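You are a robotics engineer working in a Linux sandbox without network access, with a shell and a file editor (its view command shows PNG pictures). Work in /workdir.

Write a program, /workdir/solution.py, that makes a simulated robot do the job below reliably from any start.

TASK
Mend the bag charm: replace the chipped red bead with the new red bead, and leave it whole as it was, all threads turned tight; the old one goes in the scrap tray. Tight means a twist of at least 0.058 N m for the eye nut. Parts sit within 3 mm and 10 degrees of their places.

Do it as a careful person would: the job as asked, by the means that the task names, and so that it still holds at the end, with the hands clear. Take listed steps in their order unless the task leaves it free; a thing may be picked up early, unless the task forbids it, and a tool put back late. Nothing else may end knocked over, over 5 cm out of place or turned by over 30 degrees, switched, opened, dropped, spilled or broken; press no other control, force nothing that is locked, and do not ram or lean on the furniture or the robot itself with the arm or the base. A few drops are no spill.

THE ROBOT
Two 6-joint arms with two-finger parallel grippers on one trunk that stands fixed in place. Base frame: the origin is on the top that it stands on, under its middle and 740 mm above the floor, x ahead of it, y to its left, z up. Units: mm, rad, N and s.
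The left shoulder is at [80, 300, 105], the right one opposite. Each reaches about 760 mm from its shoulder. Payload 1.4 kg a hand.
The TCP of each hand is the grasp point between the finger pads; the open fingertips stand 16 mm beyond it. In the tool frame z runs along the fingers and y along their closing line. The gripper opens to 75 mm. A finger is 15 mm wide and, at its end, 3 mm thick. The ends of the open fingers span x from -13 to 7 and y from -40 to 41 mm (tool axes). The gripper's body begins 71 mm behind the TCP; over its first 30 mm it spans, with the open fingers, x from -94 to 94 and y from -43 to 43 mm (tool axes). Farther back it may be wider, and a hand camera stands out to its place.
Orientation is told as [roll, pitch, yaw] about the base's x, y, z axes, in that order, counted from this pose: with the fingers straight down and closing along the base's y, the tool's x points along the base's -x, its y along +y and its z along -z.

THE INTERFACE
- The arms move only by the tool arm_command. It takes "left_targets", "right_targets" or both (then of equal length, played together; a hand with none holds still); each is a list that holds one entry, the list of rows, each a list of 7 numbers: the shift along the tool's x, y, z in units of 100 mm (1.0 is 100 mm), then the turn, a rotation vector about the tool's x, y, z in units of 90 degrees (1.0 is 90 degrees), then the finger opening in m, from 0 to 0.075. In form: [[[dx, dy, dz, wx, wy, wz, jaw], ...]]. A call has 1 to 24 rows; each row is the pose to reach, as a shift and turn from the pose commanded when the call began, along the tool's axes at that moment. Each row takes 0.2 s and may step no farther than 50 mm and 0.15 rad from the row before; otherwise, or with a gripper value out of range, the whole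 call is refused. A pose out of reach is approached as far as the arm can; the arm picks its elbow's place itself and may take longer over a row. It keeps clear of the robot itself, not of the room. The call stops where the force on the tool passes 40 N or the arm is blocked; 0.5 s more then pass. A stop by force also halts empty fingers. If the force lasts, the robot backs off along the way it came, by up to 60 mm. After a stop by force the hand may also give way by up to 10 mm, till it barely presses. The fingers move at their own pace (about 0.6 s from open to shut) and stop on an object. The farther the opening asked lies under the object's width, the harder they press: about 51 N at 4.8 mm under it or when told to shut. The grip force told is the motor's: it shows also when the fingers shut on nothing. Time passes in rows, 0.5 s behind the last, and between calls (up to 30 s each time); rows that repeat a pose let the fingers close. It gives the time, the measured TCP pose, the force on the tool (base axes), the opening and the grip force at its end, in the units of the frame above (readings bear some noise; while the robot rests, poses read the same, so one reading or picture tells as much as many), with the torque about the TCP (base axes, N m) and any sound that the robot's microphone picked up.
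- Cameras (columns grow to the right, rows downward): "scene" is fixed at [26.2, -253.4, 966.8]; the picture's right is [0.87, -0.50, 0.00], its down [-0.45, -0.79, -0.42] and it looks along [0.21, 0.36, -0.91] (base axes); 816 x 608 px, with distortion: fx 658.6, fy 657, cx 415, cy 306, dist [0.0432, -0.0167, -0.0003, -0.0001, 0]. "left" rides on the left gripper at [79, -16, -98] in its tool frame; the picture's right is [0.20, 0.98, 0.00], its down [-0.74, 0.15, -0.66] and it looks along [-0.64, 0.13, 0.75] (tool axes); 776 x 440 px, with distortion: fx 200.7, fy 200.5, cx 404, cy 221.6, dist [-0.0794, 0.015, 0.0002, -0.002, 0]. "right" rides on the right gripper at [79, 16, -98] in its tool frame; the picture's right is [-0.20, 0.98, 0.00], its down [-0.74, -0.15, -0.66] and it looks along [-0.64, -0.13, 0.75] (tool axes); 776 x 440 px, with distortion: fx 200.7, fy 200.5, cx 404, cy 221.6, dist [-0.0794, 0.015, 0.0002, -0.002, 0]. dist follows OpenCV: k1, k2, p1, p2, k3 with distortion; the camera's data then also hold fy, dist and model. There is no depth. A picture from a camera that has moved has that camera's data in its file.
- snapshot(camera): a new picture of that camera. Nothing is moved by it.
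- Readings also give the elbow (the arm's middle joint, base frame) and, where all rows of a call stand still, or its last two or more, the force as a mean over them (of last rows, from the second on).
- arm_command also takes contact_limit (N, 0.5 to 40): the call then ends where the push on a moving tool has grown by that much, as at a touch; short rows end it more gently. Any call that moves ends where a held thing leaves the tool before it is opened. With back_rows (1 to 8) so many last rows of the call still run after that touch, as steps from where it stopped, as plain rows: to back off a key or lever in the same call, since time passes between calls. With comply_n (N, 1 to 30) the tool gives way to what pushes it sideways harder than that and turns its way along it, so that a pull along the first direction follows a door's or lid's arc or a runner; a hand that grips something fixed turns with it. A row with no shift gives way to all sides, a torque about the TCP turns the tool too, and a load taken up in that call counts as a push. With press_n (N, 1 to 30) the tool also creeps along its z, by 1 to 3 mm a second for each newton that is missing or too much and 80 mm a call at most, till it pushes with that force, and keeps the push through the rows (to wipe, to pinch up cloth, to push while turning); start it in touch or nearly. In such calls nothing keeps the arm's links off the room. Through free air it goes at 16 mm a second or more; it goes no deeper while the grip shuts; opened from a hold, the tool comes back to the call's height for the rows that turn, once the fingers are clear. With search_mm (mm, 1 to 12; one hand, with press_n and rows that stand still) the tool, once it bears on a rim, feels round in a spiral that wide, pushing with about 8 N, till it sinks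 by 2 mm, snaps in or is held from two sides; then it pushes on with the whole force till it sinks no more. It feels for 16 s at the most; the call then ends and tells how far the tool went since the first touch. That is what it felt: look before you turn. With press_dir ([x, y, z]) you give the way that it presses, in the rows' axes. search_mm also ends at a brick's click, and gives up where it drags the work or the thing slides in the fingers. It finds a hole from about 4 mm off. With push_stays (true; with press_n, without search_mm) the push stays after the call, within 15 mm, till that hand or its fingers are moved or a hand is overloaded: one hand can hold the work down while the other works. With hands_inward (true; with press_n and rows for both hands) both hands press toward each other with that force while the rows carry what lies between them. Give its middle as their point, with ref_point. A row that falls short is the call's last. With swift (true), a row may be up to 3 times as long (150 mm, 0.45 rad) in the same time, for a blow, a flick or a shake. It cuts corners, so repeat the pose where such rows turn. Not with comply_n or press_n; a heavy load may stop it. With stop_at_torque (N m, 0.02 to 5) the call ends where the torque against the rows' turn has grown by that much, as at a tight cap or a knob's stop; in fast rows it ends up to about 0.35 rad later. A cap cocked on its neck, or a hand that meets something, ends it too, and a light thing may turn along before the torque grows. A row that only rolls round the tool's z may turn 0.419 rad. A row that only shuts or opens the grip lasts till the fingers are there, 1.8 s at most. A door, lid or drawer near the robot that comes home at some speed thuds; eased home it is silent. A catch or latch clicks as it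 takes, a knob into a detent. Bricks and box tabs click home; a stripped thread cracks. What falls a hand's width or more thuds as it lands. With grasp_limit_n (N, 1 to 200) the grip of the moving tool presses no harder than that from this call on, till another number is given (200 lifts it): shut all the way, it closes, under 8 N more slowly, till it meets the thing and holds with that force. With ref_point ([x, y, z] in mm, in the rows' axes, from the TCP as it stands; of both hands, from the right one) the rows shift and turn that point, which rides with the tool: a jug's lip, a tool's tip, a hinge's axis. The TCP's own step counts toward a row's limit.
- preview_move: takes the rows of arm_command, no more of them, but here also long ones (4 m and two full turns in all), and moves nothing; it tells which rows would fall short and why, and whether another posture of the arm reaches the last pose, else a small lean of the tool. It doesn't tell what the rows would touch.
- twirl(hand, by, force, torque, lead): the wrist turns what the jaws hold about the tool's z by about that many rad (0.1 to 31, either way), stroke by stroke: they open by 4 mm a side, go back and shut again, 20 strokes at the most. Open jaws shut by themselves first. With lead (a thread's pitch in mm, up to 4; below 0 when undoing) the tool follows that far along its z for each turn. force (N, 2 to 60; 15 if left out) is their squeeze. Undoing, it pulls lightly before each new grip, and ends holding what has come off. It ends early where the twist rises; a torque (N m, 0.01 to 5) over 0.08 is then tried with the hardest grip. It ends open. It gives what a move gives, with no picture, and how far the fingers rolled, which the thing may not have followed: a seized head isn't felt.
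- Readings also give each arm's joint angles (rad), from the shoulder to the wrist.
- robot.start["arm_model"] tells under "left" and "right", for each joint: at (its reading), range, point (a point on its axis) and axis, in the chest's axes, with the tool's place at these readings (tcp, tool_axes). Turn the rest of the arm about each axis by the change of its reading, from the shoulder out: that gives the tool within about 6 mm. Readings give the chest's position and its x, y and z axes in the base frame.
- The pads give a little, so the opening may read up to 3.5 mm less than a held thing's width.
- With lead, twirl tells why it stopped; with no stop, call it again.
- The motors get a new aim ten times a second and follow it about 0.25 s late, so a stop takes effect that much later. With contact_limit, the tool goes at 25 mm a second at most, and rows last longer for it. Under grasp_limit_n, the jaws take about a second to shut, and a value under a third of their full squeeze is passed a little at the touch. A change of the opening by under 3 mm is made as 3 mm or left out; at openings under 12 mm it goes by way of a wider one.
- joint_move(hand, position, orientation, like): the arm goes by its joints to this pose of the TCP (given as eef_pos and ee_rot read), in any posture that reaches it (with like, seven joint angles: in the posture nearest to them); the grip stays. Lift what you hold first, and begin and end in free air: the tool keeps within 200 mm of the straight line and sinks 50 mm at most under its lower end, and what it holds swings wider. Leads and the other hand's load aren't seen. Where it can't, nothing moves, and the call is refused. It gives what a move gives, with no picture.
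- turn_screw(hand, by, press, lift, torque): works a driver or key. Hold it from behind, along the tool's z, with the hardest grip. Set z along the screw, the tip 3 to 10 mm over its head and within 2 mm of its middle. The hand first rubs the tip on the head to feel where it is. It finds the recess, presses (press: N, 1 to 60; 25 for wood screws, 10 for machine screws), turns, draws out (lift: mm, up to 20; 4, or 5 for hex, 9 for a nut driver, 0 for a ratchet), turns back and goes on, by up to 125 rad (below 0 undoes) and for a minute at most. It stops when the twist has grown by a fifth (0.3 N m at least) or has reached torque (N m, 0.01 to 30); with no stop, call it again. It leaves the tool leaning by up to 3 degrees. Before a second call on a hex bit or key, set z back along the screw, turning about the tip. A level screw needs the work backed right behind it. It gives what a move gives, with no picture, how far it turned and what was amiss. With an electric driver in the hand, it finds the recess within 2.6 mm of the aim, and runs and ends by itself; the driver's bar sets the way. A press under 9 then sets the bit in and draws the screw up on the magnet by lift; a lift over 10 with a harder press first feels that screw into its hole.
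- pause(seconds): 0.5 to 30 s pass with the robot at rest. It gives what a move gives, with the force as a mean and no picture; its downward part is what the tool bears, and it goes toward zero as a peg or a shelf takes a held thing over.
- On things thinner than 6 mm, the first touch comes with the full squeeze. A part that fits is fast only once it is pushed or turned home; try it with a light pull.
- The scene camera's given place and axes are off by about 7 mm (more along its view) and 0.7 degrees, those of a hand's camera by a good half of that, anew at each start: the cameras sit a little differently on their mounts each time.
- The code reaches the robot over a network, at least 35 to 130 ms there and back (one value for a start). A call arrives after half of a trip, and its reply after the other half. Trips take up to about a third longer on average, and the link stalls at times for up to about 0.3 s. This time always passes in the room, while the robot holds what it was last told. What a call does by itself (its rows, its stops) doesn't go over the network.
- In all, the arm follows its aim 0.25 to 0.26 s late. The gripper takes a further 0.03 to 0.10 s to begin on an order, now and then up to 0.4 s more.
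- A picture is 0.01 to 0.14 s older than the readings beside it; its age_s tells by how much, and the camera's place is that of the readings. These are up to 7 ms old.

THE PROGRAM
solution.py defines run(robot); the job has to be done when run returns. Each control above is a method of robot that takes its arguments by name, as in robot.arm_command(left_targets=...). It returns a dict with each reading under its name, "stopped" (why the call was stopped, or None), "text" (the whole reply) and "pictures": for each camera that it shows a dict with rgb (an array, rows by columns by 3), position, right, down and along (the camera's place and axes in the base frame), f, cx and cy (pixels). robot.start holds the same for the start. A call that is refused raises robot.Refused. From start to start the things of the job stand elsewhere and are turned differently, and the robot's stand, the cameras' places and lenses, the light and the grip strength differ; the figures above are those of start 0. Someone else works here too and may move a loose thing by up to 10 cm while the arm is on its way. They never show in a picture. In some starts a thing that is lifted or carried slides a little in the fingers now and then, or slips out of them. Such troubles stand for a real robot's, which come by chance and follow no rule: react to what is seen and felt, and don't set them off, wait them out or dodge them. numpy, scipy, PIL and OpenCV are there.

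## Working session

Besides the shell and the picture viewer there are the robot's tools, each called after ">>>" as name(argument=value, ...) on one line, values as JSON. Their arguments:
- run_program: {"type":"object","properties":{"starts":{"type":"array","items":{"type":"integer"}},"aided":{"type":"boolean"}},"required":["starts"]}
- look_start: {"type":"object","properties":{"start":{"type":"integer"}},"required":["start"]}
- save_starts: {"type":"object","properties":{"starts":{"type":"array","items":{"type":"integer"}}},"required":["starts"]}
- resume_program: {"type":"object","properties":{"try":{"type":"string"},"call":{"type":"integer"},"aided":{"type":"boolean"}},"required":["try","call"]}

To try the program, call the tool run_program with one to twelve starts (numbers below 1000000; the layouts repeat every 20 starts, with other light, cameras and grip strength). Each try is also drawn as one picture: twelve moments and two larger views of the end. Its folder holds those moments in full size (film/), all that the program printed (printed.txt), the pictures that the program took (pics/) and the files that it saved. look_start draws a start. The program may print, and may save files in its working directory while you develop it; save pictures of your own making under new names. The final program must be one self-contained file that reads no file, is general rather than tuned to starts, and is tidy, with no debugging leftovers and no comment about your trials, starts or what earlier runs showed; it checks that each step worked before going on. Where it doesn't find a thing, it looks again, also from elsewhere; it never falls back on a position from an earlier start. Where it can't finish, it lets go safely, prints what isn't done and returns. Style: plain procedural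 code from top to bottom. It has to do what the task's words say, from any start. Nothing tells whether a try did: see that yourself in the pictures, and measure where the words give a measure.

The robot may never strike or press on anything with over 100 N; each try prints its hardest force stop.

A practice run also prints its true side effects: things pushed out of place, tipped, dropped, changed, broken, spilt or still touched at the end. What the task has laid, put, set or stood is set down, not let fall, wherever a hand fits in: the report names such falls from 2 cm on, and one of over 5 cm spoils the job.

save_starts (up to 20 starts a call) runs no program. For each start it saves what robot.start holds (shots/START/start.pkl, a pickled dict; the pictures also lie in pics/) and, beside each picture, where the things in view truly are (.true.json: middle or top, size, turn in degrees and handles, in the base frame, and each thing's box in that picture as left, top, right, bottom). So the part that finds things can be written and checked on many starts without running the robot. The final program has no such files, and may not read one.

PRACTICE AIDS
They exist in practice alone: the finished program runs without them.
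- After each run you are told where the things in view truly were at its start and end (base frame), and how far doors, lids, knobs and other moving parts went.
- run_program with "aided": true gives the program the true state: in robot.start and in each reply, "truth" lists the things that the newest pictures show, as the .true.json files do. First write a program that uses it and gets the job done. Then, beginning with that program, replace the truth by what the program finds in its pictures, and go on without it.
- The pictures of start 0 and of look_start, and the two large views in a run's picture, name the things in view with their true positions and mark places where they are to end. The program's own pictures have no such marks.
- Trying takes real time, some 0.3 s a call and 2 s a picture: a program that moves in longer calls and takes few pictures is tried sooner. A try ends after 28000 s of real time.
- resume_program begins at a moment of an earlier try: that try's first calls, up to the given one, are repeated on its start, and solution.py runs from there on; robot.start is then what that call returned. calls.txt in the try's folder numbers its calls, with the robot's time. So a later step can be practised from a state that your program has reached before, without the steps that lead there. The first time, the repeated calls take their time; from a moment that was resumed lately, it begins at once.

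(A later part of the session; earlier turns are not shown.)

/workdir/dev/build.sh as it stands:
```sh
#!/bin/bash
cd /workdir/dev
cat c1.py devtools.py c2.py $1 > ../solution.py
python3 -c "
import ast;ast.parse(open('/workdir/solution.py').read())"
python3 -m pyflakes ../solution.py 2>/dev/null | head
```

```bash
cd /workdir; sed -n 1,520p dev/c2.py
```

```text
def charm_bodies():
    """The holder's block, the bar and what is on it."""
    standing = HOLDER[-2:] + KEPT_BEADS + [(lathe([(2.5, 33), (2.5, TIP)], 8), None)]
    return placed(standing, job["holder"], turn(UP * job["holder yaw"])) + threaded_bodies()


def see_tray(hand, name, cam):
    """Look for a tray in a picture and note where it stands."""
    length, width, height, _ = TRAYS[name]
    like = bench_map(cam, "grey", height, hand_bodies(hand) + charm_bodies()[2:])
    for other, (middle, _) in job["trays"].items():
        if other != name:
            like[apart(BENCH, middle) < TRAYS[other][0] / 2] = -0.5
    middle, yaw, found = best_rectangle(like, length, width)
    say("TRAY", name, middle - job["holder"], round(yaw / DEG), found)  #DEV
    if found:
        job["trays"][name] = middle, yaw
    return found


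def part_bodies(name, cam, p, R):
    """A part's shapes and, for a bead off the bar, the mouth of its hole where that faces the camera."""
    part = PARTS[name]
    facing = unit(cam["p"] - p) @ R[:, 2]
    off_bar = apart(p, job["holder"]) > 8 or p[2] + part["foot"] > TIP + 4
    if name == "eye nut" or abs(facing) < 0.3 or not off_bar:
        return part["shapes"]
    return part["shapes"] + [(lathe([(2.9, np.sign(facing) * (part["foot"] - 0.3))], 16), "hole")]


def fit_part(name, cam, p, R, spread, hidden, axes=np.eye(3), size_doubt=0.015):
    """Refine a part's pose in a picture. spread: the doubt in mm along, and in degrees about, the given axes.

    Gives the pose and the share of its outline that the picture bears out.
    """
    shapes, hidden = part_bodies(name, cam, p, R), seen_from(cam, blank(hidden))
    spread = np.array(spread) * [1, 1, 1, DEG, DEG, DEG]

    def at(x):
        return p + axes @ (x * spread)[:3], turn(axes @ (x * spread)[3:6]) @ R

    def scene(x):
        middle, frame = at(x[:6])
        return [(cam, seen_from(cam, placed(shapes, middle, frame * (1 + size_doubt * x[6]))) + hidden)]

    def place(x):
        return pixels(cam, (at(x[:6])[0] - cam["p"]) @ cam["R"])

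    x = np.zeros(7)
    if ((p - cam["p"]) @ cam["R"])[2] < 40:
        return p, R, 0.0
    slope = np.stack([place(0.01 * e) - place(x) for e in np.eye(7)], 1) / 0.01
    span = int(np.clip(2 * np.linalg.norm(slope), 3, 20))
    x += np.linalg.pinv(slope) @ best_shift(cam, scene(x)[0][1], span)[0]
    x, _, matches = fit_outlines(scene, x, [4, 3, 2, 1.5, 1.5])
    dev_fit(name, np.r_[x[:6] * spread / [1, 1, 1, DEG, DEG, DEG], x[6] * size_doubt * 100], matches)  #DEV
    enough = sum(matched for matched, _ in matches.values()) >= 15
    return *at(x[:6]), enough * matched_share(matches, 0, range(len(shapes)))


def stands_out(name, cam, p, R, hidden):
    """How much more of the part's colour the picture has within its outline than just round it."""
    shapes = placed(PARTS[name]["shapes"], p, R)
    like, free = likeness(cam["image"], shapes[0][1]), uncovered(cam, hidden)
    whole = 1 - uncovered(cam, shapes)
    inside = free * (1 - uncovered(cam, shapes[:1]))
    around = free * (cv2.dilate(whole, np.ones((11, 11))) - cv2.dilate(whole, np.ones((5, 5))))
    return (like * inside).sum() / (inside.sum() + 1) - (like * around).sum() / (around.sum() + 1)


def ring_yaw(cam, middle):
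    """Which way the plane of the upright nut's eye runs."""
    brass = cv2.GaussianBlur(likeness(cam["image"], "brass"), (0, 0), 0.8)
    a = np.linspace(-0.6, np.pi + 0.6, 30)[:, None]
    shifts = np.stack(np.mgrid[-3:4, -3:4], -1).reshape(-1, 1, 2)

    def score(yaw):
        points = middle + 8.35 * (np.cos(a) * heading(yaw) + np.sin(a) * UP)
        places = pixels(cam, (points - cam["p"]) @ cam["R"])
        length = np.linalg.norm(np.gradient(places, axis=0), axis=1)
        return ((sample(brass, places + shifts) - 0.4) @ length).max()

    return max(np.arange(0, 180, 6) * DEG, key=score)


def upright(R):
    return R[2, 2] > np.cos(18 * DEG)


def depth_below(name, R):
    """How far a part reaches below its grip point when it is turned like this."""
    return -min((points @ R[2]).min() for points, _ in PARTS[name]["shapes"])


def in_tray(p, tray):
    middle, yaw = job["trays"][tray]
    return (abs((p - middle) @ turn(UP * yaw))[:2] < np.array(TRAYS[tray][:2]) / 2 - 2).all()


def floor_at(p):
    """The height of what a part rests on there; between the bench and a tray's floor where that isn't known."""
    if (abs((p - job["holder"]) @ turn(UP * job["holder yaw"]))[:2] < [40, 60]).all():
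        return 7.5
    return TRAY_FLOOR if any(in_tray(p, tray) for tray in job["trays"]) else TRAY_FLOOR / 2


def resting(name, R, cam, ray, waist=None):
    """Where a part rests that is turned like this, if its waist is seen along this ray."""
    waist = -(PARTS[name]["waist"] if waist is None else waist) * R[:, 2]
    height = depth_below(name, R) + waist[2]
    floor = floor_at(cam["p"] + ray * (TRAY_FLOOR + height - cam["p"][2]) / ray[2])
    return cam["p"] + ray * (floor + height - cam["p"][2]) / ray[2] - waist


def patches(cam, name, hidden):
    """Sight lines to the patches on the bench that have the part's colour and about its size."""
    points, colour = PARTS[name]["shapes"][0]
    area = 0.8 * np.ptp(points[:, 0]) * np.ptp(points[:, 2])
    like = likeness(cam["image"], colour) * uncovered(cam, hidden)
    rays = []
    for least in (0.5, 0.9):
        mask = cv2.morphologyEx(np.uint8(like > least), cv2.MORPH_OPEN, np.ones((3, 3)))
        _, _, stats, middles = cv2.connectedComponentsWithStats(mask)
        for count, middle in zip(stats[1:, cv2.CC_STAT_AREA], middles[1:]):
            own = sight_line(cam, middle)
            ray = cam["R"] @ own
            if count < 12 or ray[2] > -0.35 or own[2] < 0.55 or any(np.linalg.norm(ray - other) < 0.025 for other in rays):
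                continue
            place = resting(name, np.eye(3), cam, ray)
            size = count * (np.linalg.norm(place - cam["p"]) / cam["f"]) ** 2 * own[2] ** 3
            if (0.3 < size / area < 3.5 and place[0] < job["holder"][0] + 245
                    and min(base_distance(hand, place) for hand in HANDS) > 110):
                rays.append(ray)
    return rays


def turned_by_hole(name, cam, p):
    """How a bead is turned if the darkest small spot on it is its hole."""
    grey = cam["image"].sum(2) + 15
    darkness = 1 - cv2.GaussianBlur(grey, (0, 0), 0.8) / cv2.morphologyEx(grey, cv2.MORPH_CLOSE, np.ones((9, 9)))
    angles = np.mgrid[0:360:4, 0:120:4].reshape(2, -1).T
    ways = Rotation.from_euler("ZX", angles, degrees=True).as_matrix()
    ways = ways[ways[:, :, 2] @ unit(cam["p"] - p) > 0.35]
    mouths = p + PARTS[name]["foot"] * ways[:, :, 2]
    return ways[sample(darkness, pixels(cam, (mouths - cam["p"]) @ cam["R"])[None]).argmax()]


def fit_any_way(name, cam, ray, hidden):
    """The pose, standing or lying, that best explains a patch, and the share of its outline that is borne out."""
    screens = seen_from(cam, blank(hidden))

    def view(p, R):
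        return seen_from(cam, placed(part_bodies(name, cam, p, R), p, R)) + screens

    def evidence(fit):
        p, R, share = fit
        return (share - 0.15) * sum(len(line["places"]) for line in outlines(cam, view(p, R)))

    fits = []
    for waist in np.arange(PARTS[name]["waist"], -1, -4):
        p = resting(name, np.eye(3), cam, ray, waist)
        R = turn(UP * ring_yaw(cam, p)) if name == "eye nut" else np.eye(3)
        fits.append(fit_part(name, cam, p, R, [5, 5, 2.5, 1, 1, 25], hidden))
    standing = max(fits, key=evidence)
    leans, rolls = ((90,), (-35, 0, 35)) if name == "eye nut" else ((45, 68, 90), (0,))
    ways = [Rotation.from_euler("ZXZ", (yaw, lean, roll), degrees=True).as_matrix()
            for yaw in range(0, 360, 20) for lean in leans for roll in rolls]
    ways = [(resting(name, R, cam, ray), R) for R in ways]
    ways = sorted(ways, key=lambda way: -best_shift(cam, view(*way), 7)[1])[:6]
    lead = 1.1
    if name != "eye nut":
        ways.append((standing[0], turned_by_hole(name, cam, standing[0])))
        lead = 1.3 if ways[-1][1][2, 2] > np.cos(25 * DEG) else 0.9
    p, R, share = max((fit_part(name, cam, *way, [4, 4, 2.5, 10, 10, 10], hidden) for way in ways), key=evidence)
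    if name != "eye nut" and R[2, 2] < 0:
        R = R * [1, -1, -1]
    if R[2, 2] < np.cos(25 * DEG) and evidence((p, R, share)) > lead * evidence(standing):
        return p, R, share
    return standing


def in_clear_view(cam, p):
    """Whether a place is so near, and so close to the picture's middle, that a part's pose can be told there."""
    own = (p - cam["p"]) @ cam["R"]
    return np.linalg.norm(own) < 200 and unit(own)[2] > np.cos(35 * DEG)


def ruled_out(p):
    """Whether the part that is wanted has twice been sought at this place in vain."""
    return sum(apart(p, place) < 15 for place in job["empty places"]) > 1


def loose_bodies(but, scale=1.0):
    """The other parts that rest on the bench or in a tray, each as its middle and its bodies."""
    return [(p, placed(PARTS[name]["shapes"], p, scale * R)) for name, (p, R) in job["loose"].items() if name != but]


def in_front(hand, name, cam, p):
    """What may hide a part at this place: the hand, and the charm and the other parts where they are nearer."""
    things = loose_bodies(name) + [(job["holder"], charm_bodies())]
    return hand_bodies(hand) + [body for middle, bodies in things for body in bodies
                                if apart(middle, cam["p"]) < apart(p, cam["p"])]


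def see_anew(hand, name, cam, lead=None):
    """Note how a part rests if the picture shows it clearly or bears out a lead; else give the places it seems to be."""
    others = loose_bodies(name, 1.15)
    rays = patches(cam, name, hand_bodies(hand) + charm_bodies() + [body for _, bodies in others for body in bodies])
    places = [(resting(name, np.eye(3), cam, ray), ray) for ray in rays]
    last = job["last seen"].get(name, job["holder"])
    leads = []
    for place, ray in sorted(places, key=lambda found: apart(found[0], last))[:6]:
        hidden = in_front(hand, name, cam, place)
        p, R, share = fit_any_way(name, cam, ray, hidden)
        say("CAND", name, p - job["holder"], R[:, 2], round(share, 2), round(stands_out(name, cam, p, R, hidden), 2), in_clear_view(cam, p))  #DEV
        dev_candidate(name, cam, p, R, share, hidden)  #DEV
        if (share < PARTS[name]["least"] or stands_out(name, cam, p, R, hidden) < 0.33 or ruled_out(p)
                or any(apart(p, middle) < 0.8 * PARTS[name]["girth"] for middle, _ in others)):
            continue
        if in_clear_view(cam, p) or lead is not None and apart(p, lead) < 8:
            job["loose"][name], job["last seen"][name] = (p, R), p
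            return []
        leads.append(p)
    return leads


def see_loose(hand, name, cam):
    """Whether a part still rests about where it was; if so, note its pose anew."""
    p, R = job["loose"][name]
    if name == "eye nut" and upright(R):
        R = turn(UP * ring_yaw(cam, p))
    spread = [3, 3, 1.2] + ([1, 1, 15] if upright(R) else [6, 6, 6])
    p, R, share = fit_part(name, cam, p, R, spread, in_front(hand, name, cam, p))
    say("LOOSE", name, p - job["holder"], R[:, 2], round(share, 2))  #DEV
    if share > PARTS[name]["least"]:
        job["loose"][name], job["last seen"][name] = (p, R), p
    return share > PARTS[name]["least"]


def see_held(hand, cam):
    """Note how the part sits in the fingers, in which it may have slid and the nut also swung."""
    held = arms[hand]["held"]
    p, R = pose(hand)
    fingers, axes = placed(finger_shapes(opening(hand)), p, R), turn(UP * hand_yaw(hand))

    def fit(swung, spread):
        frame = turn(R[:, 1] * swung * DEG) @ R @ held["R"]
        return fit_part(held["name"], cam, p + R @ held["p"], frame, spread, fingers, axes, 0.06)

    middle, frame, share = fit(0, [2, 0.5, 3, 1, 2, 1])
    if share < 0.55 and held["name"] == "eye nut":
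        other = max((fit(swung, [3, 0.5, 5, 1, 6, 1]) for swung in (0, -18, 18, -36, 36)), key=lambda found: found[2])
        if other[2] > share + 0.2:
            middle, frame, share = other
    if share > 0.5:
        held.update(p=R.T @ (middle - p), R=R.T @ frame)
    say("HELD", held["name"], held["p"], (R @ held["R"])[:2, 2] / DEG, round(share, 2), opening(hand))  #DEV


def see_nut(cam):
    """Note the height of the nut on the bar and which way its eye is turned."""
    p = on_bar(job["nut height"])
    R = turn(UP * ring_yaw(cam, p))
    p, R, share = fit_part("eye nut", cam, p, R, [0.5, 0.5, 1.5, 1.5, 1.5, 8], hand_bodies("left"))
    if share > 0.4:
        job["nut height"], job["nut yaw"] = p[2], yaw_of(R[:, 0])
    say("NUT z %.2f yaw %.0f share %.2f" % (p[2], yaw_of(R[:, 0]) / DEG, share))  #DEV
    return share > 0.4


def bar_rise(hand, cam):
    """How far the bar has come up out of its socket."""
    beads = placed(KEPT_BEADS, job["holder"], np.eye(3)) + threaded_bodies()
    hidden = seen_from(cam, hand_bodies(hand))

    def scene(x):
        return [(cam, seen_from(cam, placed(beads, x * [0.8, 0.8, 5], np.eye(3))) + hidden)]

    fits = [fit_outlines(scene, [0, 0, start], [5, 3, 2, 1.5]) for start in (0, 1, 2)]
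    x, _, matches = max(fits, key=lambda fit: matched_share(fit[2], 0, range(len(beads))))
    say("RISE", x * [0.8, 0.8, 5], round(matched_share(matches, 0, range(len(beads))), 2))  #DEV
    return 5 * x[2]


# ---------------------------------------------------------------- moving about

# Boxes round the fingertips, the fingers, the gripper's body, its camera and the wrist: lower and upper corners, tool axes.
HAND_BOXES = np.array([[(-17, -24, 0), (9, 24, 16)], [(-36, -32, -20), (14, 32, 0)], [(-56, -43, -71), (22, 43, -20)],
                       [(-94, -43, -110), (94, 43, -71)], [(55, -42, -125), (105, 42, -75)],
                       [(-45, -45, -230), (45, 45, -110)]], float)
# The edge of a finger, from the camera's side round its tip.
FINGER_CORNERS = [(22, 0, -60), (14, 0, -20), (8.3, 0, 4), (6.5, 0, 16), (-4.1, 0, 16), (-17, 0, 4), (-36, 0, -20)]
FINGER_EDGE = np.concatenate([np.linspace(a, b, 8) for a, b in zip(FINGER_CORNERS, FINGER_CORNERS[1:])])


def clearance(hand, p, R):
    """The least distance from the hand, and what it holds, to the charm."""
    held = arms[hand]["held"]
    top = TIP if "eye nut" in job["loose"] or held and held["name"] == "eye nut" else TIP + 24
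    core = (np.array([on_bar(z) for z in np.linspace(10, top - 12, 15)]) - p) @ R
    gaps = np.maximum(HAND_BOXES[:, :1] - core, core - HAND_BOXES[:, 1:]).clip(0)
    least = np.linalg.norm(gaps, axis=2).min()
    if held:
        foot = held["p"] - held["R"][:, 2] * (PARTS[held["name"]]["foot"] - 10)
        least = min(least, np.linalg.norm(core - foot, axis=1).min() - 10)
    return least - 12


def passable(hand, p, R):
    """The pose, raised until it is clear of the charm and leant outward as far as the wrist needs."""
    outward = np.cross(heading(bearing(hand, p)), UP)
    for _ in range(15):
        while clearance(hand, p, R) < 9:
            p = p + 3 * UP
        if as_read(hand, p, R)[3] > 1 * DEG:
            break
        R = turn(outward * 3 * DEG) @ R
    return p, R


def travel(hand, p, R, **options):
    """Go to a pose: up, across and down, over the charm and what lies on the bench."""
    for _ in range(3):
        p0, R0 = pose(hand)
        spin = turn_of(R @ R0.T)
        way = []
        for share in np.linspace(0, 1, 2 + int(max(apart(p, p0), 200 * np.linalg.norm(spin)) / 25)):
            at = p0 + (p - p0) * share
            way.append(passable(hand, level(at) + max(at[2], 80) * UP, turn(spin * share) @ R0))
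        heights = [at[2] for at, _ in way]
        goals = [(level(at) + max(heights[max(k - 1, 0):k + 2]) * UP, axes) for k, (at, axes) in enumerate(way)]
        why = move(hand, goals + [(p, R)], rest=1, **options)
        if np.linalg.norm(pose(hand)[0] - p) < 12:
            return
        say("TRAVEL SHORT", why, pose(hand)[0] - p)  #DEV
    raise RuntimeError(f"the {hand} hand cannot get where it has to go ({why})")


def rest(hand):
    side = 1 if hand == "left" else -1
    place = np.array([300, side * 380, 150.0])
    if np.linalg.norm(pose(hand)[0] - place) > 15:
        travel(hand, place, attitude(-side * 10 * DEG, 16 * DEG))


def make_room(hand):
    job["hand at work"] = hand
    rest("right" if hand == "left" else "left")


def rise(hand, by, pace=12):
    p, R = pose(hand)
    move(hand, [(p + by * UP, R)], pace=pace)


def hand_yaw(hand):
    return yaw_of(np.cross(pose(hand)[1][:, 1], UP))


def grip_pose(name, point, yaw):
    R = attitude(yaw, PARTS[name]["tilt"])
    return point - R @ PARTS[name]["grip"], R


def upright_tilt(hand):
    """The hand's tilt at which the held part stands upright."""
    axis = arms[hand]["held"]["R"][:, 2]
    return np.arctan2(-axis[0], -axis[2])


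def carry_pose(hand, point, yaw):
    """The pose in which the held part stands upright at a point."""
    held = arms[hand]["held"]
    R = attitude(yaw, upright_tilt(hand))
    R = turn(np.cross(R @ held["R"][:, 2], UP)) @ R
    return point - R @ held["p"], R


def obstacles(name):
    """Points on what a finger could land on: the holder's plate and block, the trays' rims and the other parts."""
    edge = np.linspace(-0.5, 0.5, 50)
    square = np.concatenate([np.c_[u, v, 1 + 0 * edge] for side in (-0.5, 0.5)
                             for u, v in ((edge, side + 0 * edge), (side + 0 * edge, edge))])
    frames = [(job["holder"], job["holder yaw"], size) for size in ((80, 120, 7.5), (40, 40, 33))]
    for tray, (middle, yaw) in job["trays"].items():
        length, width, _, rim = TRAYS[tray]
        frames += [(middle, yaw, (length + more, width + more, rim)) for more in (-4, 12)]
    points = [middle + (square * size) @ turn(UP * yaw).T for middle, yaw, size in frames]
    return np.concatenate(points + [shape[::3] for _, bodies in loose_bodies(name) for shape, _ in bodies])


def finger_lift(name, points, p, R):
    """How much higher than p the tool has to stay for its fingers to pass over these points as they shut on a part."""
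    edge, ahead = p + FINGER_EDGE @ R.T, np.cross(R[:, 1], UP)
    aside = abs((points - p) @ R[:, 1])
    points = points[(aside > PARTS[name]["width"] / 2 - 3) & (aside < wide(name) / 2 + 6)]
    beside = (abs((points @ ahead)[:, None] - edge @ ahead) - 1).clip(0)
    return np.max(points[:, 2:] + 1.2 - edge[:, 2] - 2.5 * beside, initial=0)


def best_attitude(hand, name, point, grip, wishes):
    """Of some (cost, yaw, tilt) for work at a point on the bench, the cheapest that is clear and within reach.

    Gives the tool's axes and how far it has to stay above its usual height, or None. Headings are dearer where
    another part blocks the camera's view, and where they were tried in vain.
    """
    around = obstacles(name)
    around = around[apart(around, point) < 70]
    ways = []
    for cost, yaw, tilt in wishes:
        R = attitude(yaw, tilt)
        lift = finger_lift(name, around, point - R @ grip, R)
        cost += 0.4 * lift + 0.15 * max(0, 20 - clearance(hand, point - R @ grip, R))
        cost += max(0, abs(yaw - bearing(hand, point)) - 40 * DEG)
        cost += sum(apart(other, point - 25 * heading(yaw)) < 18 for other, _ in loose_bodies(name))
        cost += sum(1.5 * max(0, 1 - abs(yaw - tried) / (40 * DEG)) for tried in job["vain headings"])
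        ways.append((cost, yaw, R, min(lift, 0.4 * point[2], 6)))
    for _, yaw, R, lift in sorted(ways, key=lambda way: way[0]):
        poses = [(point - R @ grip + z * UP, R) for z in (55, -5)]
        if (all(clearance(hand, *at) > -4 and as_read(hand, *at)[3] > 4 * DEG for at in poses)
                and in_reach(hand, poses)):
            job["heading"] = yaw
            say("ATTITUDE", hand, name, round(yaw / DEG), round(np.arcsin(-R[2, 0]) / DEG), round(lift, 1), round(_, 1))  #DEV
            return R, lift
    return None


def headings(hand, point):
    return bearing(hand, point) + np.arange(-96, 97, 8) * DEG


def facing_cost(yaw, point):
    """A hand that faces the holder keeps it in view."""
    return 0.5 * abs(wrap(yaw - yaw_of(job["holder"] - point)))


def plan_grip(hand, name):
    """The best attitude for taking a loose part: for a lying one, such that tilting the hand will stand it up."""
    p, R = job["loose"][name]
    wishes = []
    for yaw in headings(hand, p):
        if upright(R):
            cost = 4 * abs(wrap(yaw - yaw_of(R[:, 0]), np.pi)) if name == "eye nut" else facing_cost(yaw, p)
            wishes += [(cost + 3 * more, yaw, PARTS[name]["tilt"] + more) for more in np.array([0, 10, 19]) * DEG]
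            continue
        ahead, aside, up = R[:, 2] @ turn(UP * yaw)
        for tilt in np.linspace(-LOW_TILT, LOW_TILT, 11):
            needed = tilt + np.arctan2(ahead, up)
            left_over = max(0, abs(needed if name == "eye nut" else wrap(needed, np.pi)) - LOW_TILT)
            wishes.append((3 * left_over + 6 * abs(aside) + 0.3 * abs(tilt - 10 * DEG), yaw, tilt))
    return best_attitude(hand, name, *taken_at(name)[:2], wishes)


def taken_at(name):
    """The point at which a loose part is taken, its place in the tool, and the part's width there."""
    part, (p, R) = PARTS[name], job["loose"][name]
    if upright(R):
        return p, part["grip"], part["width"]
    return p - part["waist"] * R[:, 2], np.array([1, 0, 12.5]), part["girth"]


def wide(name):
    """An opening that passes round the part."""
    return 35 if name == "eye nut" else PARTS[name]["width"] + 14


def shut_on(hand, name, point, R=np.eye(3), width=None):
    """Shut the fingers on a part that has this pose; true if they hold it."""
    width = width or PARTS[name]["width"]
    set_jaw(hand, 0)
    if opening(hand) > width + 2:
        show(hand, "slow shut")  #DEV
        send(hand, [read_pose(hand)], rest=2)
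    show(hand, "shut " + name)  #DEV
    if not max(1.3, width - (7 if name == "chipped bead" else 4.2)) < opening(hand) < width + 2:
        return False
    p, axes = pose(hand)
    if name == "eye nut" and upright(R):
        R = turn(UP * hand_yaw(hand))
    if name != "eye nut" and R[:, 2] @ axes[:, 2] > 0:
        R = R * [1, -1, -1]
    arms[hand]["held"] = dict(name=name, p=axes.T @ (point - p) * [1, 0, 1], R=axes.T @ R, width=opening(hand),
                              straight=upright(R))
    return True


def let_go(hand, name):
    arms[hand]["held"] = None
    set_jaw(hand, wide(name))


def lower_to_touch(hand, depth):
    """Go down in short steps, by depth at most, until the hand is borne; then ease off again."""
    heights = [pose(hand)[0][2]]
    aim, R = pose(hand)
    while heights[0] - heights[-1] < depth and len(heights) < depth:
        if move(hand, [(level(aim) + (heights[-1] - 2) * UP, R)]) == "out of reach":
            break
        heights.append(pose(hand)[0][2])
        if len(heights) > 3 and heights[-4] - heights[-1] < 2:
            say("TOUCH", np.array(heights), job["reading"][hand + "_ft_force"])  #DEV
            move(hand, [(pose(hand)[0] + 4 * UP, R)])
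            return
    raise RuntimeError(f"the {hand} hand finds nothing to set its part on")


# ---------------------------------------------------------------- work on the bench

def survey():
    """Set up both cameras, and find the holder and the trays."""
    views = [(265, 270, 35), (230, 250, 50), (300, 300, 45), (240, 330, 20), (330, 250, 65),
             (215, 240, 35), (280, 240, 60), (225, 300, 30)]
    holder_known = False
    for hand, side, tray in zip(HANDS, (1, -1), TRAYS):
        lens_known = False
        job["hand at work"] = hand
        for count, (x, y, yaw) in enumerate(views):
            move(hand, [(np.array([x, side * y, 170.0]), attitude(-side * yaw * DEG, 14 * DEG))], rest=1)
```

```bash
cd /workdir; sed -n 521,1060p dev/c2.py; cat dev/devtools.py
```

```text
            cam = picture(hand)
            lens_known = lens_known or fit_lens_to_fingers(hand, cam, 0.72 - 0.05 * count)
            if not lens_known:
                continue
            if not holder_known:
                like = bench_map(mounted(cam, hand, *pose(hand)), "teal", 7, hand_bodies(hand))
                job["holder"], job["holder yaw"], _ = best_rectangle(like, 80, 120)
            cam = look(hand)
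            holder_known = holder_known or cam["fixed"]
            if cam["fixed"] and see_tray(hand, tray, cam):
                break
        else:
            raise RuntimeError(f"the charm's holder or the {tray} is not to be seen")


def base_distance(hand, point):
    return apart(point, arms[hand]["points"][0])


def hands_for(name, point):
    """Both hands: first the part's own if that reaches the point well, else the nearer one."""
    return sorted(HANDS, key=lambda hand: base_distance(hand, point) * (
        hand != PARTS[name]["hand"] or base_distance(hand, point) > 520))


def look_down_on(name, point, swerve=0.0, close=False):
    """Look at a place on the bench; if closely, from a side on which the charm lets a hand come down.

    Gives the hand and its picture.
    """
    ways = [(hand, bearing(hand, point) + swerve + more * DEG, tilt * DEG) for hand in hands_for(name, point)
            for tilt in (14, 34) for more in (0, 25, -25, 50, -50, 75, -75)]
    for hand, yaw, tilt in ways + ways[:1]:
        p, R = passable(hand, level(point) - 15 * heading(yaw) + (65 if close else 130) * UP, attitude(yaw, tilt))
        if as_read(hand, p, R)[3] > 0 and (not close or in_clear_view(mounted({}, hand, p, R), level(point))):
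            break
    make_room(hand)
    travel(hand, p, R, jaw=60)
    return hand, look(hand)


def search(name):
    """Find a part whose place isn't known: on the bar, or on the bench view by view, with a close look at each lead."""
    swerve = (0, 30, -30)[job["setbacks"] % 3] * DEG
    hand = job["hand at work"]
    leads = see_anew(hand, name, look(hand))
    last = job["last seen"].get(name, job["holder"])
    if name in job["last seen"] and name not in job["loose"]:
        if apart(last, job["holder"]) > 30:
            leads.append(last)
        elif sits_on_bar(name, swerve):
            job["threaded"].append(name)
            return
    spots = [np.array([x, y, 0.0]) for x in (130, 270, 410) for y in range(-540, 541, 180)]
    spots = sorted(spots, key=lambda spot: apart(spot, last))
    while (leads or spots) and name not in job["loose"]:
        close = bool(leads)
        spot = (leads or spots).pop(0)
        distance = base_distance(hands_for(name, spot)[0], spot)
        if close and ruled_out(spot) or not (120 if close else 190) < distance < 560:
            continue
        again = any(apart(spot, place) < 15 for place in job["empty places"])
        hand, cam = look_down_on(name, spot, swerve + again * 35 * DEG, close)
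        leads += see_anew(hand, name, cam, spot if close else None)
        if close and name not in job["loose"]:
            job["empty places"].append(spot)
    if name not in job["loose"]:
        job["empty places"] = []
        raise RuntimeError(f"the {name} is nowhere to be seen")


def pick_up(name):
    """Go for a part that rests on the bench or in a tray, and take it if it is still there."""
    for hand in hands_for(name, job["loose"][name][0]):
        make_room(hand)
        plan = plan_grip(hand, name)
        if plan:
            break
    else:
        del job["loose"][name]
        raise RuntimeError(f"neither hand can get at the {name}")
    R, lift = plan

    def goal(height):
        point, grip, _ = taken_at(name)
        return point - R @ grip + (lift + height) * UP, R

    travel(hand, *goal(50), jaw=wide(name))
    if not see_loose(hand, name, look(hand)):
        del job["loose"][name]
        job["vain headings"].append(job["heading"])
        raise RuntimeError(f"the {name} is no longer where it was seen")
    move(hand, [goal(40), goal(4)], pace=14, rest=1)
    if see_loose(hand, name, picture(hand)):
        settle(hand, *goal(0), within=0.9, tries=3)
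        if not shut_on(hand, name, *job["loose"][name], taken_at(name)[2]):
            let_go(hand, name)
    place, _ = job["loose"].pop(name)
    rise(hand, 45)
    if not arms[hand]["held"]:
        job["empty places"].append(place)
        job["vain headings"].append(job["heading"])
        raise RuntimeError(f"the {name} could not be picked up")
    if name == "new bead":
        job.setdefault("bead's stand", level(place))
    see_held(hand, picture(hand))


def free_spot(hand, tray):
    """Where a part is to stand: in a tray or, with none given, where the new bead stood or beyond the holder."""
    if tray == "scrap tray":
        return job["trays"][tray][0]
    if tray is None:
        spare = job["holder"] + [105, -30, 0]
        best = job.get("bead's stand", spare)
        spots = [best, spare]
    else:
        (middle, yaw), best = job["trays"][tray], job["holder"]
        length, width = np.array(TRAYS[tray][:2]) / 2 - 30
        spots = [middle + turn(UP * yaw) @ [u, v, 0]
                 for u in np.linspace(-length, length, 9) for v in np.linspace(-width, width, 14)]
    return min(spots, key=lambda spot: apart(spot, best) + 5 * max(0, 215 - base_distance(hand, spot))
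               + sum(10 * max(0, 55 - apart(spot, p)) for p, _ in job["loose"].values()))


def put_down(hand, tray):
    """Set the held part down, as nearly upright as the hand can, and see where it has come to rest."""
    held = arms[hand]["held"]
    name = held["name"]
    see_held(hand, picture(hand))

    def goal(height):
        return spot + (floor_at(spot) + depth_below(name, R @ held["R"]) + height) * UP - R @ held["p"], R

    for _ in range(4):
        spot, wanted = free_spot(hand, tray), upright_tilt(hand)
        tilts = np.unique(np.clip(np.r_[wanted, np.linspace(-LOW_TILT, LOW_TILT, 11)], -LOW_TILT, LOW_TILT))
        wishes = [(5 * abs(tilt - wanted) + facing_cost(yaw, spot), yaw, tilt)
                  for yaw in headings(hand, spot) for tilt in tilts]
        plan = best_attitude(hand, name, spot + (TRAY_FLOOR + PARTS[name]["foot"]) * UP, held["p"], wishes)
        if not plan:
            raise RuntimeError(f"the {hand} hand cannot reach a place for the {name}")
        R = plan[0]
        travel(hand, *goal(60))
        cam = look(hand)
        see_held(hand, cam)
        if tray is None:
            break
        for other in [other for other, (p, _) in job["loose"].items() if apart(p, spot) < 130]:
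            if not see_loose(hand, other, cam):
                see_anew(hand, other, cam)
        before = job["trays"][tray][0]
        if not see_tray(hand, tray, cam):
            job["vain headings"].append(job["heading"])
        elif apart(job["trays"][tray][0], before) < 12 and all(apart(p, spot) > 35 for p, _ in job["loose"].values()):
            spot = spot + job["trays"][tray][0] - before
            break
    else:
        raise RuntimeError(f"no free place in the {tray} is to be seen")
    move(hand, [goal(7)], pace=15, rest=1)
    see_held(hand, look(hand))
    lower_to_touch(hand, 22)
    say("PUT", name, held_point(hand) - job["holder"], pose(hand)[1] @ held["R"][:, 2])  #DEV
    if held_point(hand)[2] - depth_below(name, pose(hand)[1] @ held["R"]) > TRAY_FLOOR + 12:
        rise(hand, 30)
        raise RuntimeError(f"something is in the way of the {name}")
    job["loose"][name] = held_point(hand), turn(UP * hand_yaw(hand))
    let_go(hand, name)
    rise(hand, 45)
    if not held["straight"] or not see_loose(hand, name, look(hand)):
        del job["loose"][name]


# ---------------------------------------------------------------- work on the bar

def above_bar(hand, name, swerve=0.0):
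    """Bring the open hand over a part's seat, and look."""
    make_room(hand)
    height = 186 if name == "eye nut" else TIP + 16
    travel(hand, *grip_pose(name, on_bar(height), bearing(hand, job["holder"]) + swerve), jaw=wide(name))
    return look(hand)


def seen_at_seat(hand, name, cam):
    """Whether the picture shows the part in its place on the bar."""
    seat, hidden = PARTS[name]["seat"], hand_bodies(hand)
    R = turn(UP * ring_yaw(cam, on_bar(seat + 2))) if name == "eye nut" else np.eye(3)
    p, R, share = fit_part(name, cam, on_bar(seat), R, [0.7, 0.7, 3, 1, 1, 8], hidden)
    say("SEATED", name, p - on_bar(seat), round(share, 2), round(stands_out(name, cam, p, R, hidden), 2))  #DEV
    if name == "eye nut" and share > 0.4:
        job["nut height"] = p[2]
    return (share > 0.4 and stands_out(name, cam, p, R, hidden) > 0.3
            and -3 < p[2] - seat < (7 if name == "eye nut" else 3))


def sits_on_bar(name, swerve):
    hand = PARTS[name]["hand"]
    return seen_at_seat(hand, name, above_bar(hand, name, swerve))


def draw_off(hand, first):
    """Lift the held part off the bar, stage by stage; false, with the part lowered again, if the bar comes along."""
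    name = arms[hand]["held"]["name"]
    start, R = pose(hand)
    for lift in [first] + [10] * 12:
        move(hand, [(level(start) + (pose(hand)[0][2] + lift) * UP, R)], pace=5)
        say("LIFTED", pose(hand)[0] - start)  #DEV
        if bar_rise(hand, look(hand, steady=False)) > np.clip(0.4 * (pose(hand)[0] - start)[2], 1.8, 3.5):
            break
        if held_point(hand)[2] - PARTS[name]["foot"] > TIP + 4:
            job["threaded"].remove(name)
            return True
    move(hand, [(start, R)], pace=4)
    return False


def take_off(name):
    """Take the topmost bead off the bar."""
    hand, seat = PARTS[name]["hand"], on_bar(PARTS[name]["seat"])
    above_bar(hand, name)
    for _ in range(3):
        goal = grip_pose(name, seat, bearing(hand, job["holder"]))
        move(hand, [goal], pace=12)
        look(hand)
        settle(hand, *goal, within=0.8, tries=4)
        if shut_on(hand, name, seat) and draw_off(hand, 10):
            return
        let_go(hand, name)
    raise RuntimeError(f"the {name} does not come off the bar")


def over_tip(hand, yaw):
    """Bring the held part's hole down over the tip of the bar, with the hand at this heading."""
    held = arms[hand]["held"]
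    name = held["name"]
    foot = PARTS[name]["foot"]
    travel(hand, *carry_pose(hand, on_bar(TIP + foot + 10), yaw))
    see_held(hand, look(hand))
    for ahead, aside in ((0, 0), (0, 0), (2.5, 0), (-2.5, 0), (0, 2.5), (0, -2.5)):
        aim = on_bar(TIP + foot) + turn(UP * yaw) @ [ahead, aside, 0]
        for _ in range(3):
            if abs(upright_tilt(hand) - PARTS[name]["tilt"]) > 14 * DEG:
                raise RuntimeError(f"the {name} has swung in the fingers")
            settle(hand, *carry_pose(hand, aim + 4 * UP, yaw), within=0.8, tries=3)
            see_held(hand, look(hand))
            if apart(held_point(hand), aim) < 0.9:
                break
        off = held_point(hand) - aim  #DEV
        move(hand, [carry_pose(hand, aim - 6 * UP, yaw)], pace=2)
        say("PUSH", name, (ahead, aside), off, held_point(hand) - aim, job["reading"][hand + "_ft_force"])  #DEV
        if held_point(hand)[2] < aim[2] - 2.3:
            job["threaded"].append(name)
            return
        # The part rests on the tip, and its height there tells how far along the line of sight it sits.
        cam = look(hand, steady=False)
        see_held(hand, cam)
        ray = unit(held_point(hand) - cam["p"])
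        say("ON TIP", held_point(hand) - aim, ray)  #DEV
        held["p"] += pose(hand)[1].T @ ray * np.clip((aim[2] - held_point(hand)[2]) / ray[2], -4, 4)
        rise(hand, 12, pace=4)
    raise RuntimeError(f"the {name} does not go onto the bar")


def thread(hand):
    """Carry the held bead down the bar to its seat, and leave it there."""
    name = arms[hand]["held"]["name"]
    seat = PARTS[name]["seat"]
    over_tip(hand, bearing(hand, job["holder"]))
    yaw = hand_yaw(hand)
    for _ in range(3):
        move(hand, [carry_pose(hand, on_bar(seat), yaw)], pace=5, contact_limit=12)
        say("SEAT", held_point(hand) - on_bar(seat), job["reading"][hand + "_ft_force"])  #DEV
        if held_point(hand)[2] < seat + 2:
            break
    let_go(hand, name)
    move(hand, [grip_pose(name, on_bar(TIP + 16), yaw)], pace=12)
    if not seen_at_seat(hand, name, look(hand)):
        raise RuntimeError(f"the {name} is not to be seen at its seat")


# ---------------------------------------------------------------- the eye nut

def swing_ends():
    """The two headings between which the left hand can swing round the nut."""
    middle = bearing("left", job["holder"])
    ends = []
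    for side in (-1, 1):
        yaws = middle + side * np.arange(70, 49, -2) * DEG
        fits = [yaw for yaw in yaws if as_read("left", *grip_pose("eye nut", on_bar(166), yaw))[3] > 1.5 * DEG]
        ends.append(fits[0] if fits else yaws[-1])
    return ends


def swing(height, yaw, step=14 * DEG, **options):
    """Turn the left hand round the bar to a heading, with its grip at this height."""
    start = hand_yaw("left")
    yaws = np.linspace(start, yaw, 2 + int(abs(yaw - start) / step))[1:]
    return move("left", [grip_pose("eye nut", on_bar(height), a) for a in yaws], pace=40, **options)


def approach_nut():
    """Look at the charm from three sides, which teaches the arm's errors, and note how the nut sits."""
    above_bar("left", "eye nut")
    middle = bearing("left", job["holder"])
    yaws = []
    for yaw in (middle + 55 * DEG, middle, middle - 55 * DEG):
        swing(184, yaw, step=25 * DEG)
        if see_nut(look("left")):
            yaws.append(job["nut yaw"])
    if not yaws:
        raise RuntimeError("the eye nut is not to be seen on the bar")
    job["nut yaw"] = yaws[0] + np.median(wrap(np.array(yaws) - yaws[0], np.pi))
    job.setdefault("first nut yaw", job["nut yaw"])


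def grip_nut(sense):
    """Take the eye flat, as far back as can be for a stroke in this sense (1 undoes, -1 tightens).

    An eye that lags behind the fingers is turned on by them as they shut. Gives the heading at the stroke's end, or
    None if the eye stands fast against that twist.
    """
    start, end = swing_ends()[::sense]
    lag = np.pi - abs(end - start) + 12 * DEG
    for _ in range(5):
        yaw = start + sense * max((sense * (job["nut yaw"] - start) + lag) % np.pi - lag, 0)
        swing(job["nut height"], yaw, step=25 * DEG, jaw=wide("eye nut"))
        expected = job["nut yaw"]
        see_nut(look("left"))
        if abs(wrap(job["nut yaw"] - expected, np.pi)) > 20 * DEG:
            continue
        settle("left", *grip_pose("eye nut", on_bar(job["nut height"]), yaw), within=1.2, tries=3)
        if shut_on("left", "eye nut", on_bar(job["nut height"])):
            return end
        if -sense * twist() > 2.5 * TIGHT:
            return None
        let_go("left", "eye nut")
    raise RuntimeError("the eye nut cannot be gripped")


def stroke(end, **options):
    """Turn the gripped nut toward a heading; true if a rising twist has stopped it."""
    why = swing(job["nut height"], end, **options)
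    job["nut yaw"] = hand_yaw("left")
    show("left", "turned")  #DEV
    return "torque" in (why or "")


def unscrew_nut():
    """Turn the eye nut off its thread and lift it clear."""
    approach_nut()
    for count in range(30):
        end = grip_nut(1)
        if end is None:
            let_go("left", "eye nut")
            grip_nut(-1)
        else:
            stroke(end)
        loose = job["nut height"] > PARTS["eye nut"]["seat"] + 1.5 or count > 9
        if loose and arms["left"]["held"] and draw_off("left", 7):
            return
        let_go("left", "eye nut")
    raise RuntimeError("the eye nut does not come off")


def twist():
    """The twist about the bar that the left wrist feels, its own friction included."""
    return -np.dot(job["reading"]["left_torque"], read_pose("left")[1][:, 2]) / np.cos(PARTS["eye nut"]["tilt"])


def steady_twist():
    """The twist on the resting hand, as a mean of several readings."""
    twists = []
    for _ in range(4):
        take_reading(job["robot"].pause(seconds=0.5))
        twists.append(twist())
    return np.mean(twists)


def starting_heading():
    """The heading at which to set the nut on, so that it comes tight with its eye turned as it was at first."""
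    middle = bearing("left", job["holder"])
    return middle + np.clip(wrap(job["first nut yaw"] + PAST_SEAT - middle, np.pi), -40 * DEG, 40 * DEG)


def tighten_nut():
    """Run the eye nut down in long strokes and, once it bears, in short ones until it is tight and turned as at first."""
    if arms["left"]["held"]:
        job["nut height"], end = held_point("left")[2], swing_ends()[0]
    else:
        approach_nut()
        end = grip_nut(-1)
    friction, felt = [0.03], [0.0]
    for _ in range(50):
        if end is None:
            felt.append(steady_twist() - np.median(friction))
            break
        bears = felt[-1] > TIGHT / 2 or stroke(end, stop_at_torque=TIGHT)
        if bears:
            to_go = (hand_yaw("left") - job["first nut yaw"] - 5 * DEG) % np.pi + 5 * DEG
            stroke(max(end, hand_yaw("left") - to_go / np.ceil(to_go / (18 * DEG))))
            felt.append(steady_twist() - np.median(friction))
            as_at_first = abs(wrap(job["nut yaw"] - job["first nut yaw"], np.pi)) < 5 * DEG
            if as_at_first and np.mean(felt[-2:]) > TIGHT or felt[-1] > 2.5 * TIGHT:
                break
        else:
            friction.append(steady_twist())
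        if not bears or hand_yaw("left") - end < 5 * DEG:
            let_go("left", "eye nut")
            end = grip_nut(-1)
    else:
        raise RuntimeError("the eye nut does not come tight")
    print("friction %.3f" % np.median(friction), len(friction), "felt", np.array(felt))  #DEV
    let_go("left", "eye nut")
    if see_nut(look("left")) and job["nut height"] > PARTS["eye nut"]["seat"] + 1.8:
        unscrew_nut()
        raise RuntimeError("the eye nut jammed above its seat")
    print(f"The eye nut is down on its seat and took a twist of {felt[-1]:.2f} N m.")


# ---------------------------------------------------------------- the job

def busy_hand():
    return next((hand for hand in HANDS if arms[hand]["held"]), None)


def deliver(hand, goal):
    """Take the held part to its goal or, where it has to be gripped anew first, to a place to stand on."""
    held = arms[hand]["held"]
    if goal == "scrap tray":
        put_down(hand, goal)
    elif goal != "bar" or not held["straight"] or hand not in ("left", PARTS[held["name"]]["hand"]):
        put_down(hand, "sorting tray" if hand == "left" else None)
    elif held["name"] == "eye nut":
        over_tip(hand, starting_heading())
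    else:
        thread(hand)


def regroup(name):
    """After a setback: let go of a part that is on the bar and have it looked for; have a held one gripped anew."""
    hand = busy_hand()
    job["setbacks"] += 1
    if name in job["threaded"]:
        if hand:
            let_go(hand, name)
        job["threaded"].remove(name)
        job["last seen"][name] = on_bar(PARTS[name]["seat"])
    elif hand:
        arms[hand]["held"]["straight"] = False
        job["vain headings"].append(job["heading"])


def advance(name, goal):
    """Take the next step that brings a part toward its goal; true once it is there."""
    if name in job["threaded"]:
        if goal == "bar":
            if name == "eye nut":
                tighten_nut()
            return True
        if name == "eye nut":
            unscrew_nut()
        else:
            take_off(name)
    elif busy_hand():
        deliver(busy_hand(), goal)
    elif name not in job["loose"]:
        search(name)
    elif goal == "aside" or goal == "scrap tray" and in_tray(job["loose"][name][0], goal):
        return True
    else:
        pick_up(name)
    return False


def bring(name, goal):
    """Get a part from wherever it is onto the "bar", into the "scrap tray" or just "aside"."""
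    job.update({"setbacks": 0, "vain headings": [], "empty places": []})
    for _ in range(50):
        try:
            if advance(name, goal):
                return
        except Exception as trouble:
            print(f"Setback: {trouble}.")
            dev_trouble(trouble)  #DEV
            regroup(name)
            if job["setbacks"] > 9:
                break
    raise RuntimeError(f"the {name} could not be brought to its place")


def stand_down():
    """Set down whatever is still held, and take both hands away."""
    for hand in sorted(HANDS, key=lambda hand: not arms[hand]["held"]):
        try:
            rest(hand)
            if arms[hand]["held"]:
                rise(hand, 45 - held_point(hand)[2], pace=20)
                lower_to_touch(hand, 60)
                let_go(hand, arms[hand]["held"]["name"])
                rise(hand, 100)
        except Exception as trouble:
            dev_trouble(trouble)  #DEV
            print(f"While clearing away: {trouble}.")


def check_scrap():
    """Look once more whether the chipped bead lies in the scrap tray, and fetch it back if not."""
    hand, cam = look_down_on("chipped bead", job["loose"]["chipped bead"][0])
    see_tray(hand, "scrap tray", cam)
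    if not see_loose(hand, "chipped bead", cam):
        del job["loose"]["chipped bead"]
    bring("chipped bead", "scrap tray")


def run(robot):
    robot = Proxy(robot)  #DEV
    job.update({"robot": robot, "reading": robot.start, "trays": {}, "loose": {}, "last seen": {},
                "threaded": ["chipped bead", "spacer", "cream bead", "eye nut"], "heading": 0.0,
                "nut height": PARTS["eye nut"]["seat"], "nut yaw": 0.0})
    for hand in HANDS:
        set_up_arm(hand)
    steps = [("new bead", "aside"), ("eye nut", "aside"), ("cream bead", "aside"), ("spacer", "aside"),
             ("chipped bead", "scrap tray"), ("new bead", "bar"), ("spacer", "bar"), ("cream bead", "bar"),
             ("eye nut", "bar")]
    try:
        survey()
        while steps:
            bring(*steps[0])
            steps.pop(0)
            checkpoint(str(len(steps)))  #DEV
        check_scrap()
        print("The charm is mended, and the chipped bead lies in the scrap tray.")
    except Exception as trouble:
        dev_trouble(trouble)  #DEV
        print(f"Stopped: {trouble}. Not done:", "; ".join(f"{name} -> {goal}" for name, goal in steps) or "the last check")
    if "holder" in job:
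        stand_down()
    dump()  #DEV


# ---------------------------------------------------------------- DEV
import pickle, time
np.set_printoptions(precision=2, suppress=True, linewidth=220)
DEVLOG = []
DEV = dict(n=0, verbose=1, save=1, fits=0)
import sys
OUT = [None]
def say(*a):
    if OUT[0] is None: OUT[0] = open('say.txt', 'w')
    print('[%6.1f c%d]' % (job['reading'].get('t', 0), job['robot'].n if 'robot' in job else 0), *a, file=OUT[0], flush=True)
def show(hand, tag=''):
    r = job['reading']; p, R = pose(hand)
    yaw = np.degrees(np.arctan2(R[1, 1], R[0, 1])) - 90
    say(tag, hand[0], 'p', (p - job.get('holder', 0)).round(1), 'yaw %.1f tilt %.1f' % (yaw, np.degrees(np.arcsin(-R[2, 0]))), 'F', r[hand + '_ft_force'], 'T', r[hand + '_torque'], 'w', r[hand + '_gripper_width'], r[hand + '_gripper_force'], r['stopped'] or '')
def dev_call(hand, reply):
    DEV['n'] = job['robot'].n
    extra = [l for l in reply['text'].split('\n') if not l.startswith(('t:', 'left', 'right', 'chest', 'head'))]
    extra += [l for l in reply['text'].split('\n') if 'out of reach' in l]
    if extra or reply['stopped']: say('TEXT', extra, reply['stopped'])
    if DEV['verbose'] > 1: show(hand, '  .')
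def dev_picture(hand, cam):
    DEV['n'] = job['robot'].n
    import copy
    DEVLOG.append(dict(n=DEV['n'], hand=hand, cam={k: v for k, v in cam.items() if k != 'rgb'}, png=cv2.imencode('.png', cam['rgb'])[1],
        job=copy.deepcopy({k: v for k, v in job.items() if k not in ('robot', 'last_fit', 'reading', 'views')}), arms=copy.deepcopy(arms),
        reading={k: v for k, v in job['reading'].items() if k not in ('pictures', 'text')}))
def overlay(k=4, pad=14):
    views, lines, edges, matched = job['last_fit']; out = []
    for v, (cam, _) in enumerate(views):
        L = [(l, e, m) for l, e, m in zip(lines, edges, matched) if l['view'] == v]
        if not L: continue
        pts = np.concatenate([l['places'] for l, _, _ in L]); lo = np.maximum(pts.min(0).astype(int) - pad, 0); hi = pts.max(0).astype(int) + pad
        kk = min(8, 520 / (hi - lo).max())
        im = cv2.resize(np.ascontiguousarray(cam['rgb'][lo[1]:hi[1], lo[0]:hi[0]]), None, fx=kk, fy=kk, interpolation=cv2.INTER_CUBIC)
        for l, e, m in L:
            for u, w, g in zip(l['places'], e[1], m):
                cv2.circle(im, tuple(np.round((u - lo + 0.5) * kk - 0.5).astype(int)), 1, (0, 255, 0) if g else (0, 0, 255) if w == 0 else (255, 0, 255), -1)
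        o = np.zeros((520, max(im.shape[1], 200), 3), np.uint8); o[:im.shape[0], :im.shape[1]] = im[:520][::-1, ::-1]; out.append(o)
    return np.hstack(out)
def dev_fit(tag, x, matches):
    if DEV['verbose']: say('FIT', tag, np.array(x), ' '.join('%d.%d:%d/%d' % (*k, *v) for k, v in matches.items()) if not tag.startswith('look') else '%s %.2f' % (tuple(int(v) for v in matches.get((0, 0), (0, 0))), matched_share(matches, 0, range(1, 10))))
    if DEV['save'] and matches:
        DEV['fits'] += 1
        cv2.imwrite('fit_%04d_%03d_%s.jpg' % (DEV['n'], DEV['fits'], tag.replace(' ', '_')), overlay()[:, :, ::-1])
def dump():
    pickle.dump(DEVLOG, open('log.pkl', 'wb'))
CALLS = []
class Proxy:
    def __init__(self, robot, n=0):
        self.robot, self.start, self.Refused, self.n = robot, robot.start, robot.Refused, n
    def __getattr__(self, name):
        def call(**kw):
            self.n += 1
            r = getattr(self.robot, name)(**kw)
            CALLS.append((self.n, name, kw, {k: v for k, v in r.items() if k not in ('pictures',)}))
            return r
        return call
def checkpoint(tag, **extra):
    n = job['robot'].n
    pickle.dump((dict((k, v) for k, v in job.items() if k not in ('robot', 'last_fit', 'views')), arms, extra), open('state_%d.pkl' % n, 'wb'))
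    say('CHECKPOINT', tag, n)
def reload(robot, run, n):
    j, a, extra = pickle.load(open('/workdir/runs/%s/state_%d.pkl' % (run, n), 'rb'))
    job.update(j, robot=Proxy(robot, n)); arms.update(a)
    return extra
def dump():
    pickle.dump(DEVLOG, open('log.pkl', 'wb')); pickle.dump(CALLS, open('calls.pkl', 'wb'))
def dev_candidate(*a): pass

def dev_trouble(t):
    import traceback
    say('SETBACK', t)
    if not isinstance(t, RuntimeError): print('UNEXPECTED', traceback.format_exc()); say('UNEXPECTED', traceback.format_exc())
```

```bash
cd /workdir; bash dev/build.sh; ls runs | tail -3; df -h /workdir | tail -1
```

```text
035_start89
035_start90
035_start93
/dev/vda        252G   11G   72G  13% /
```

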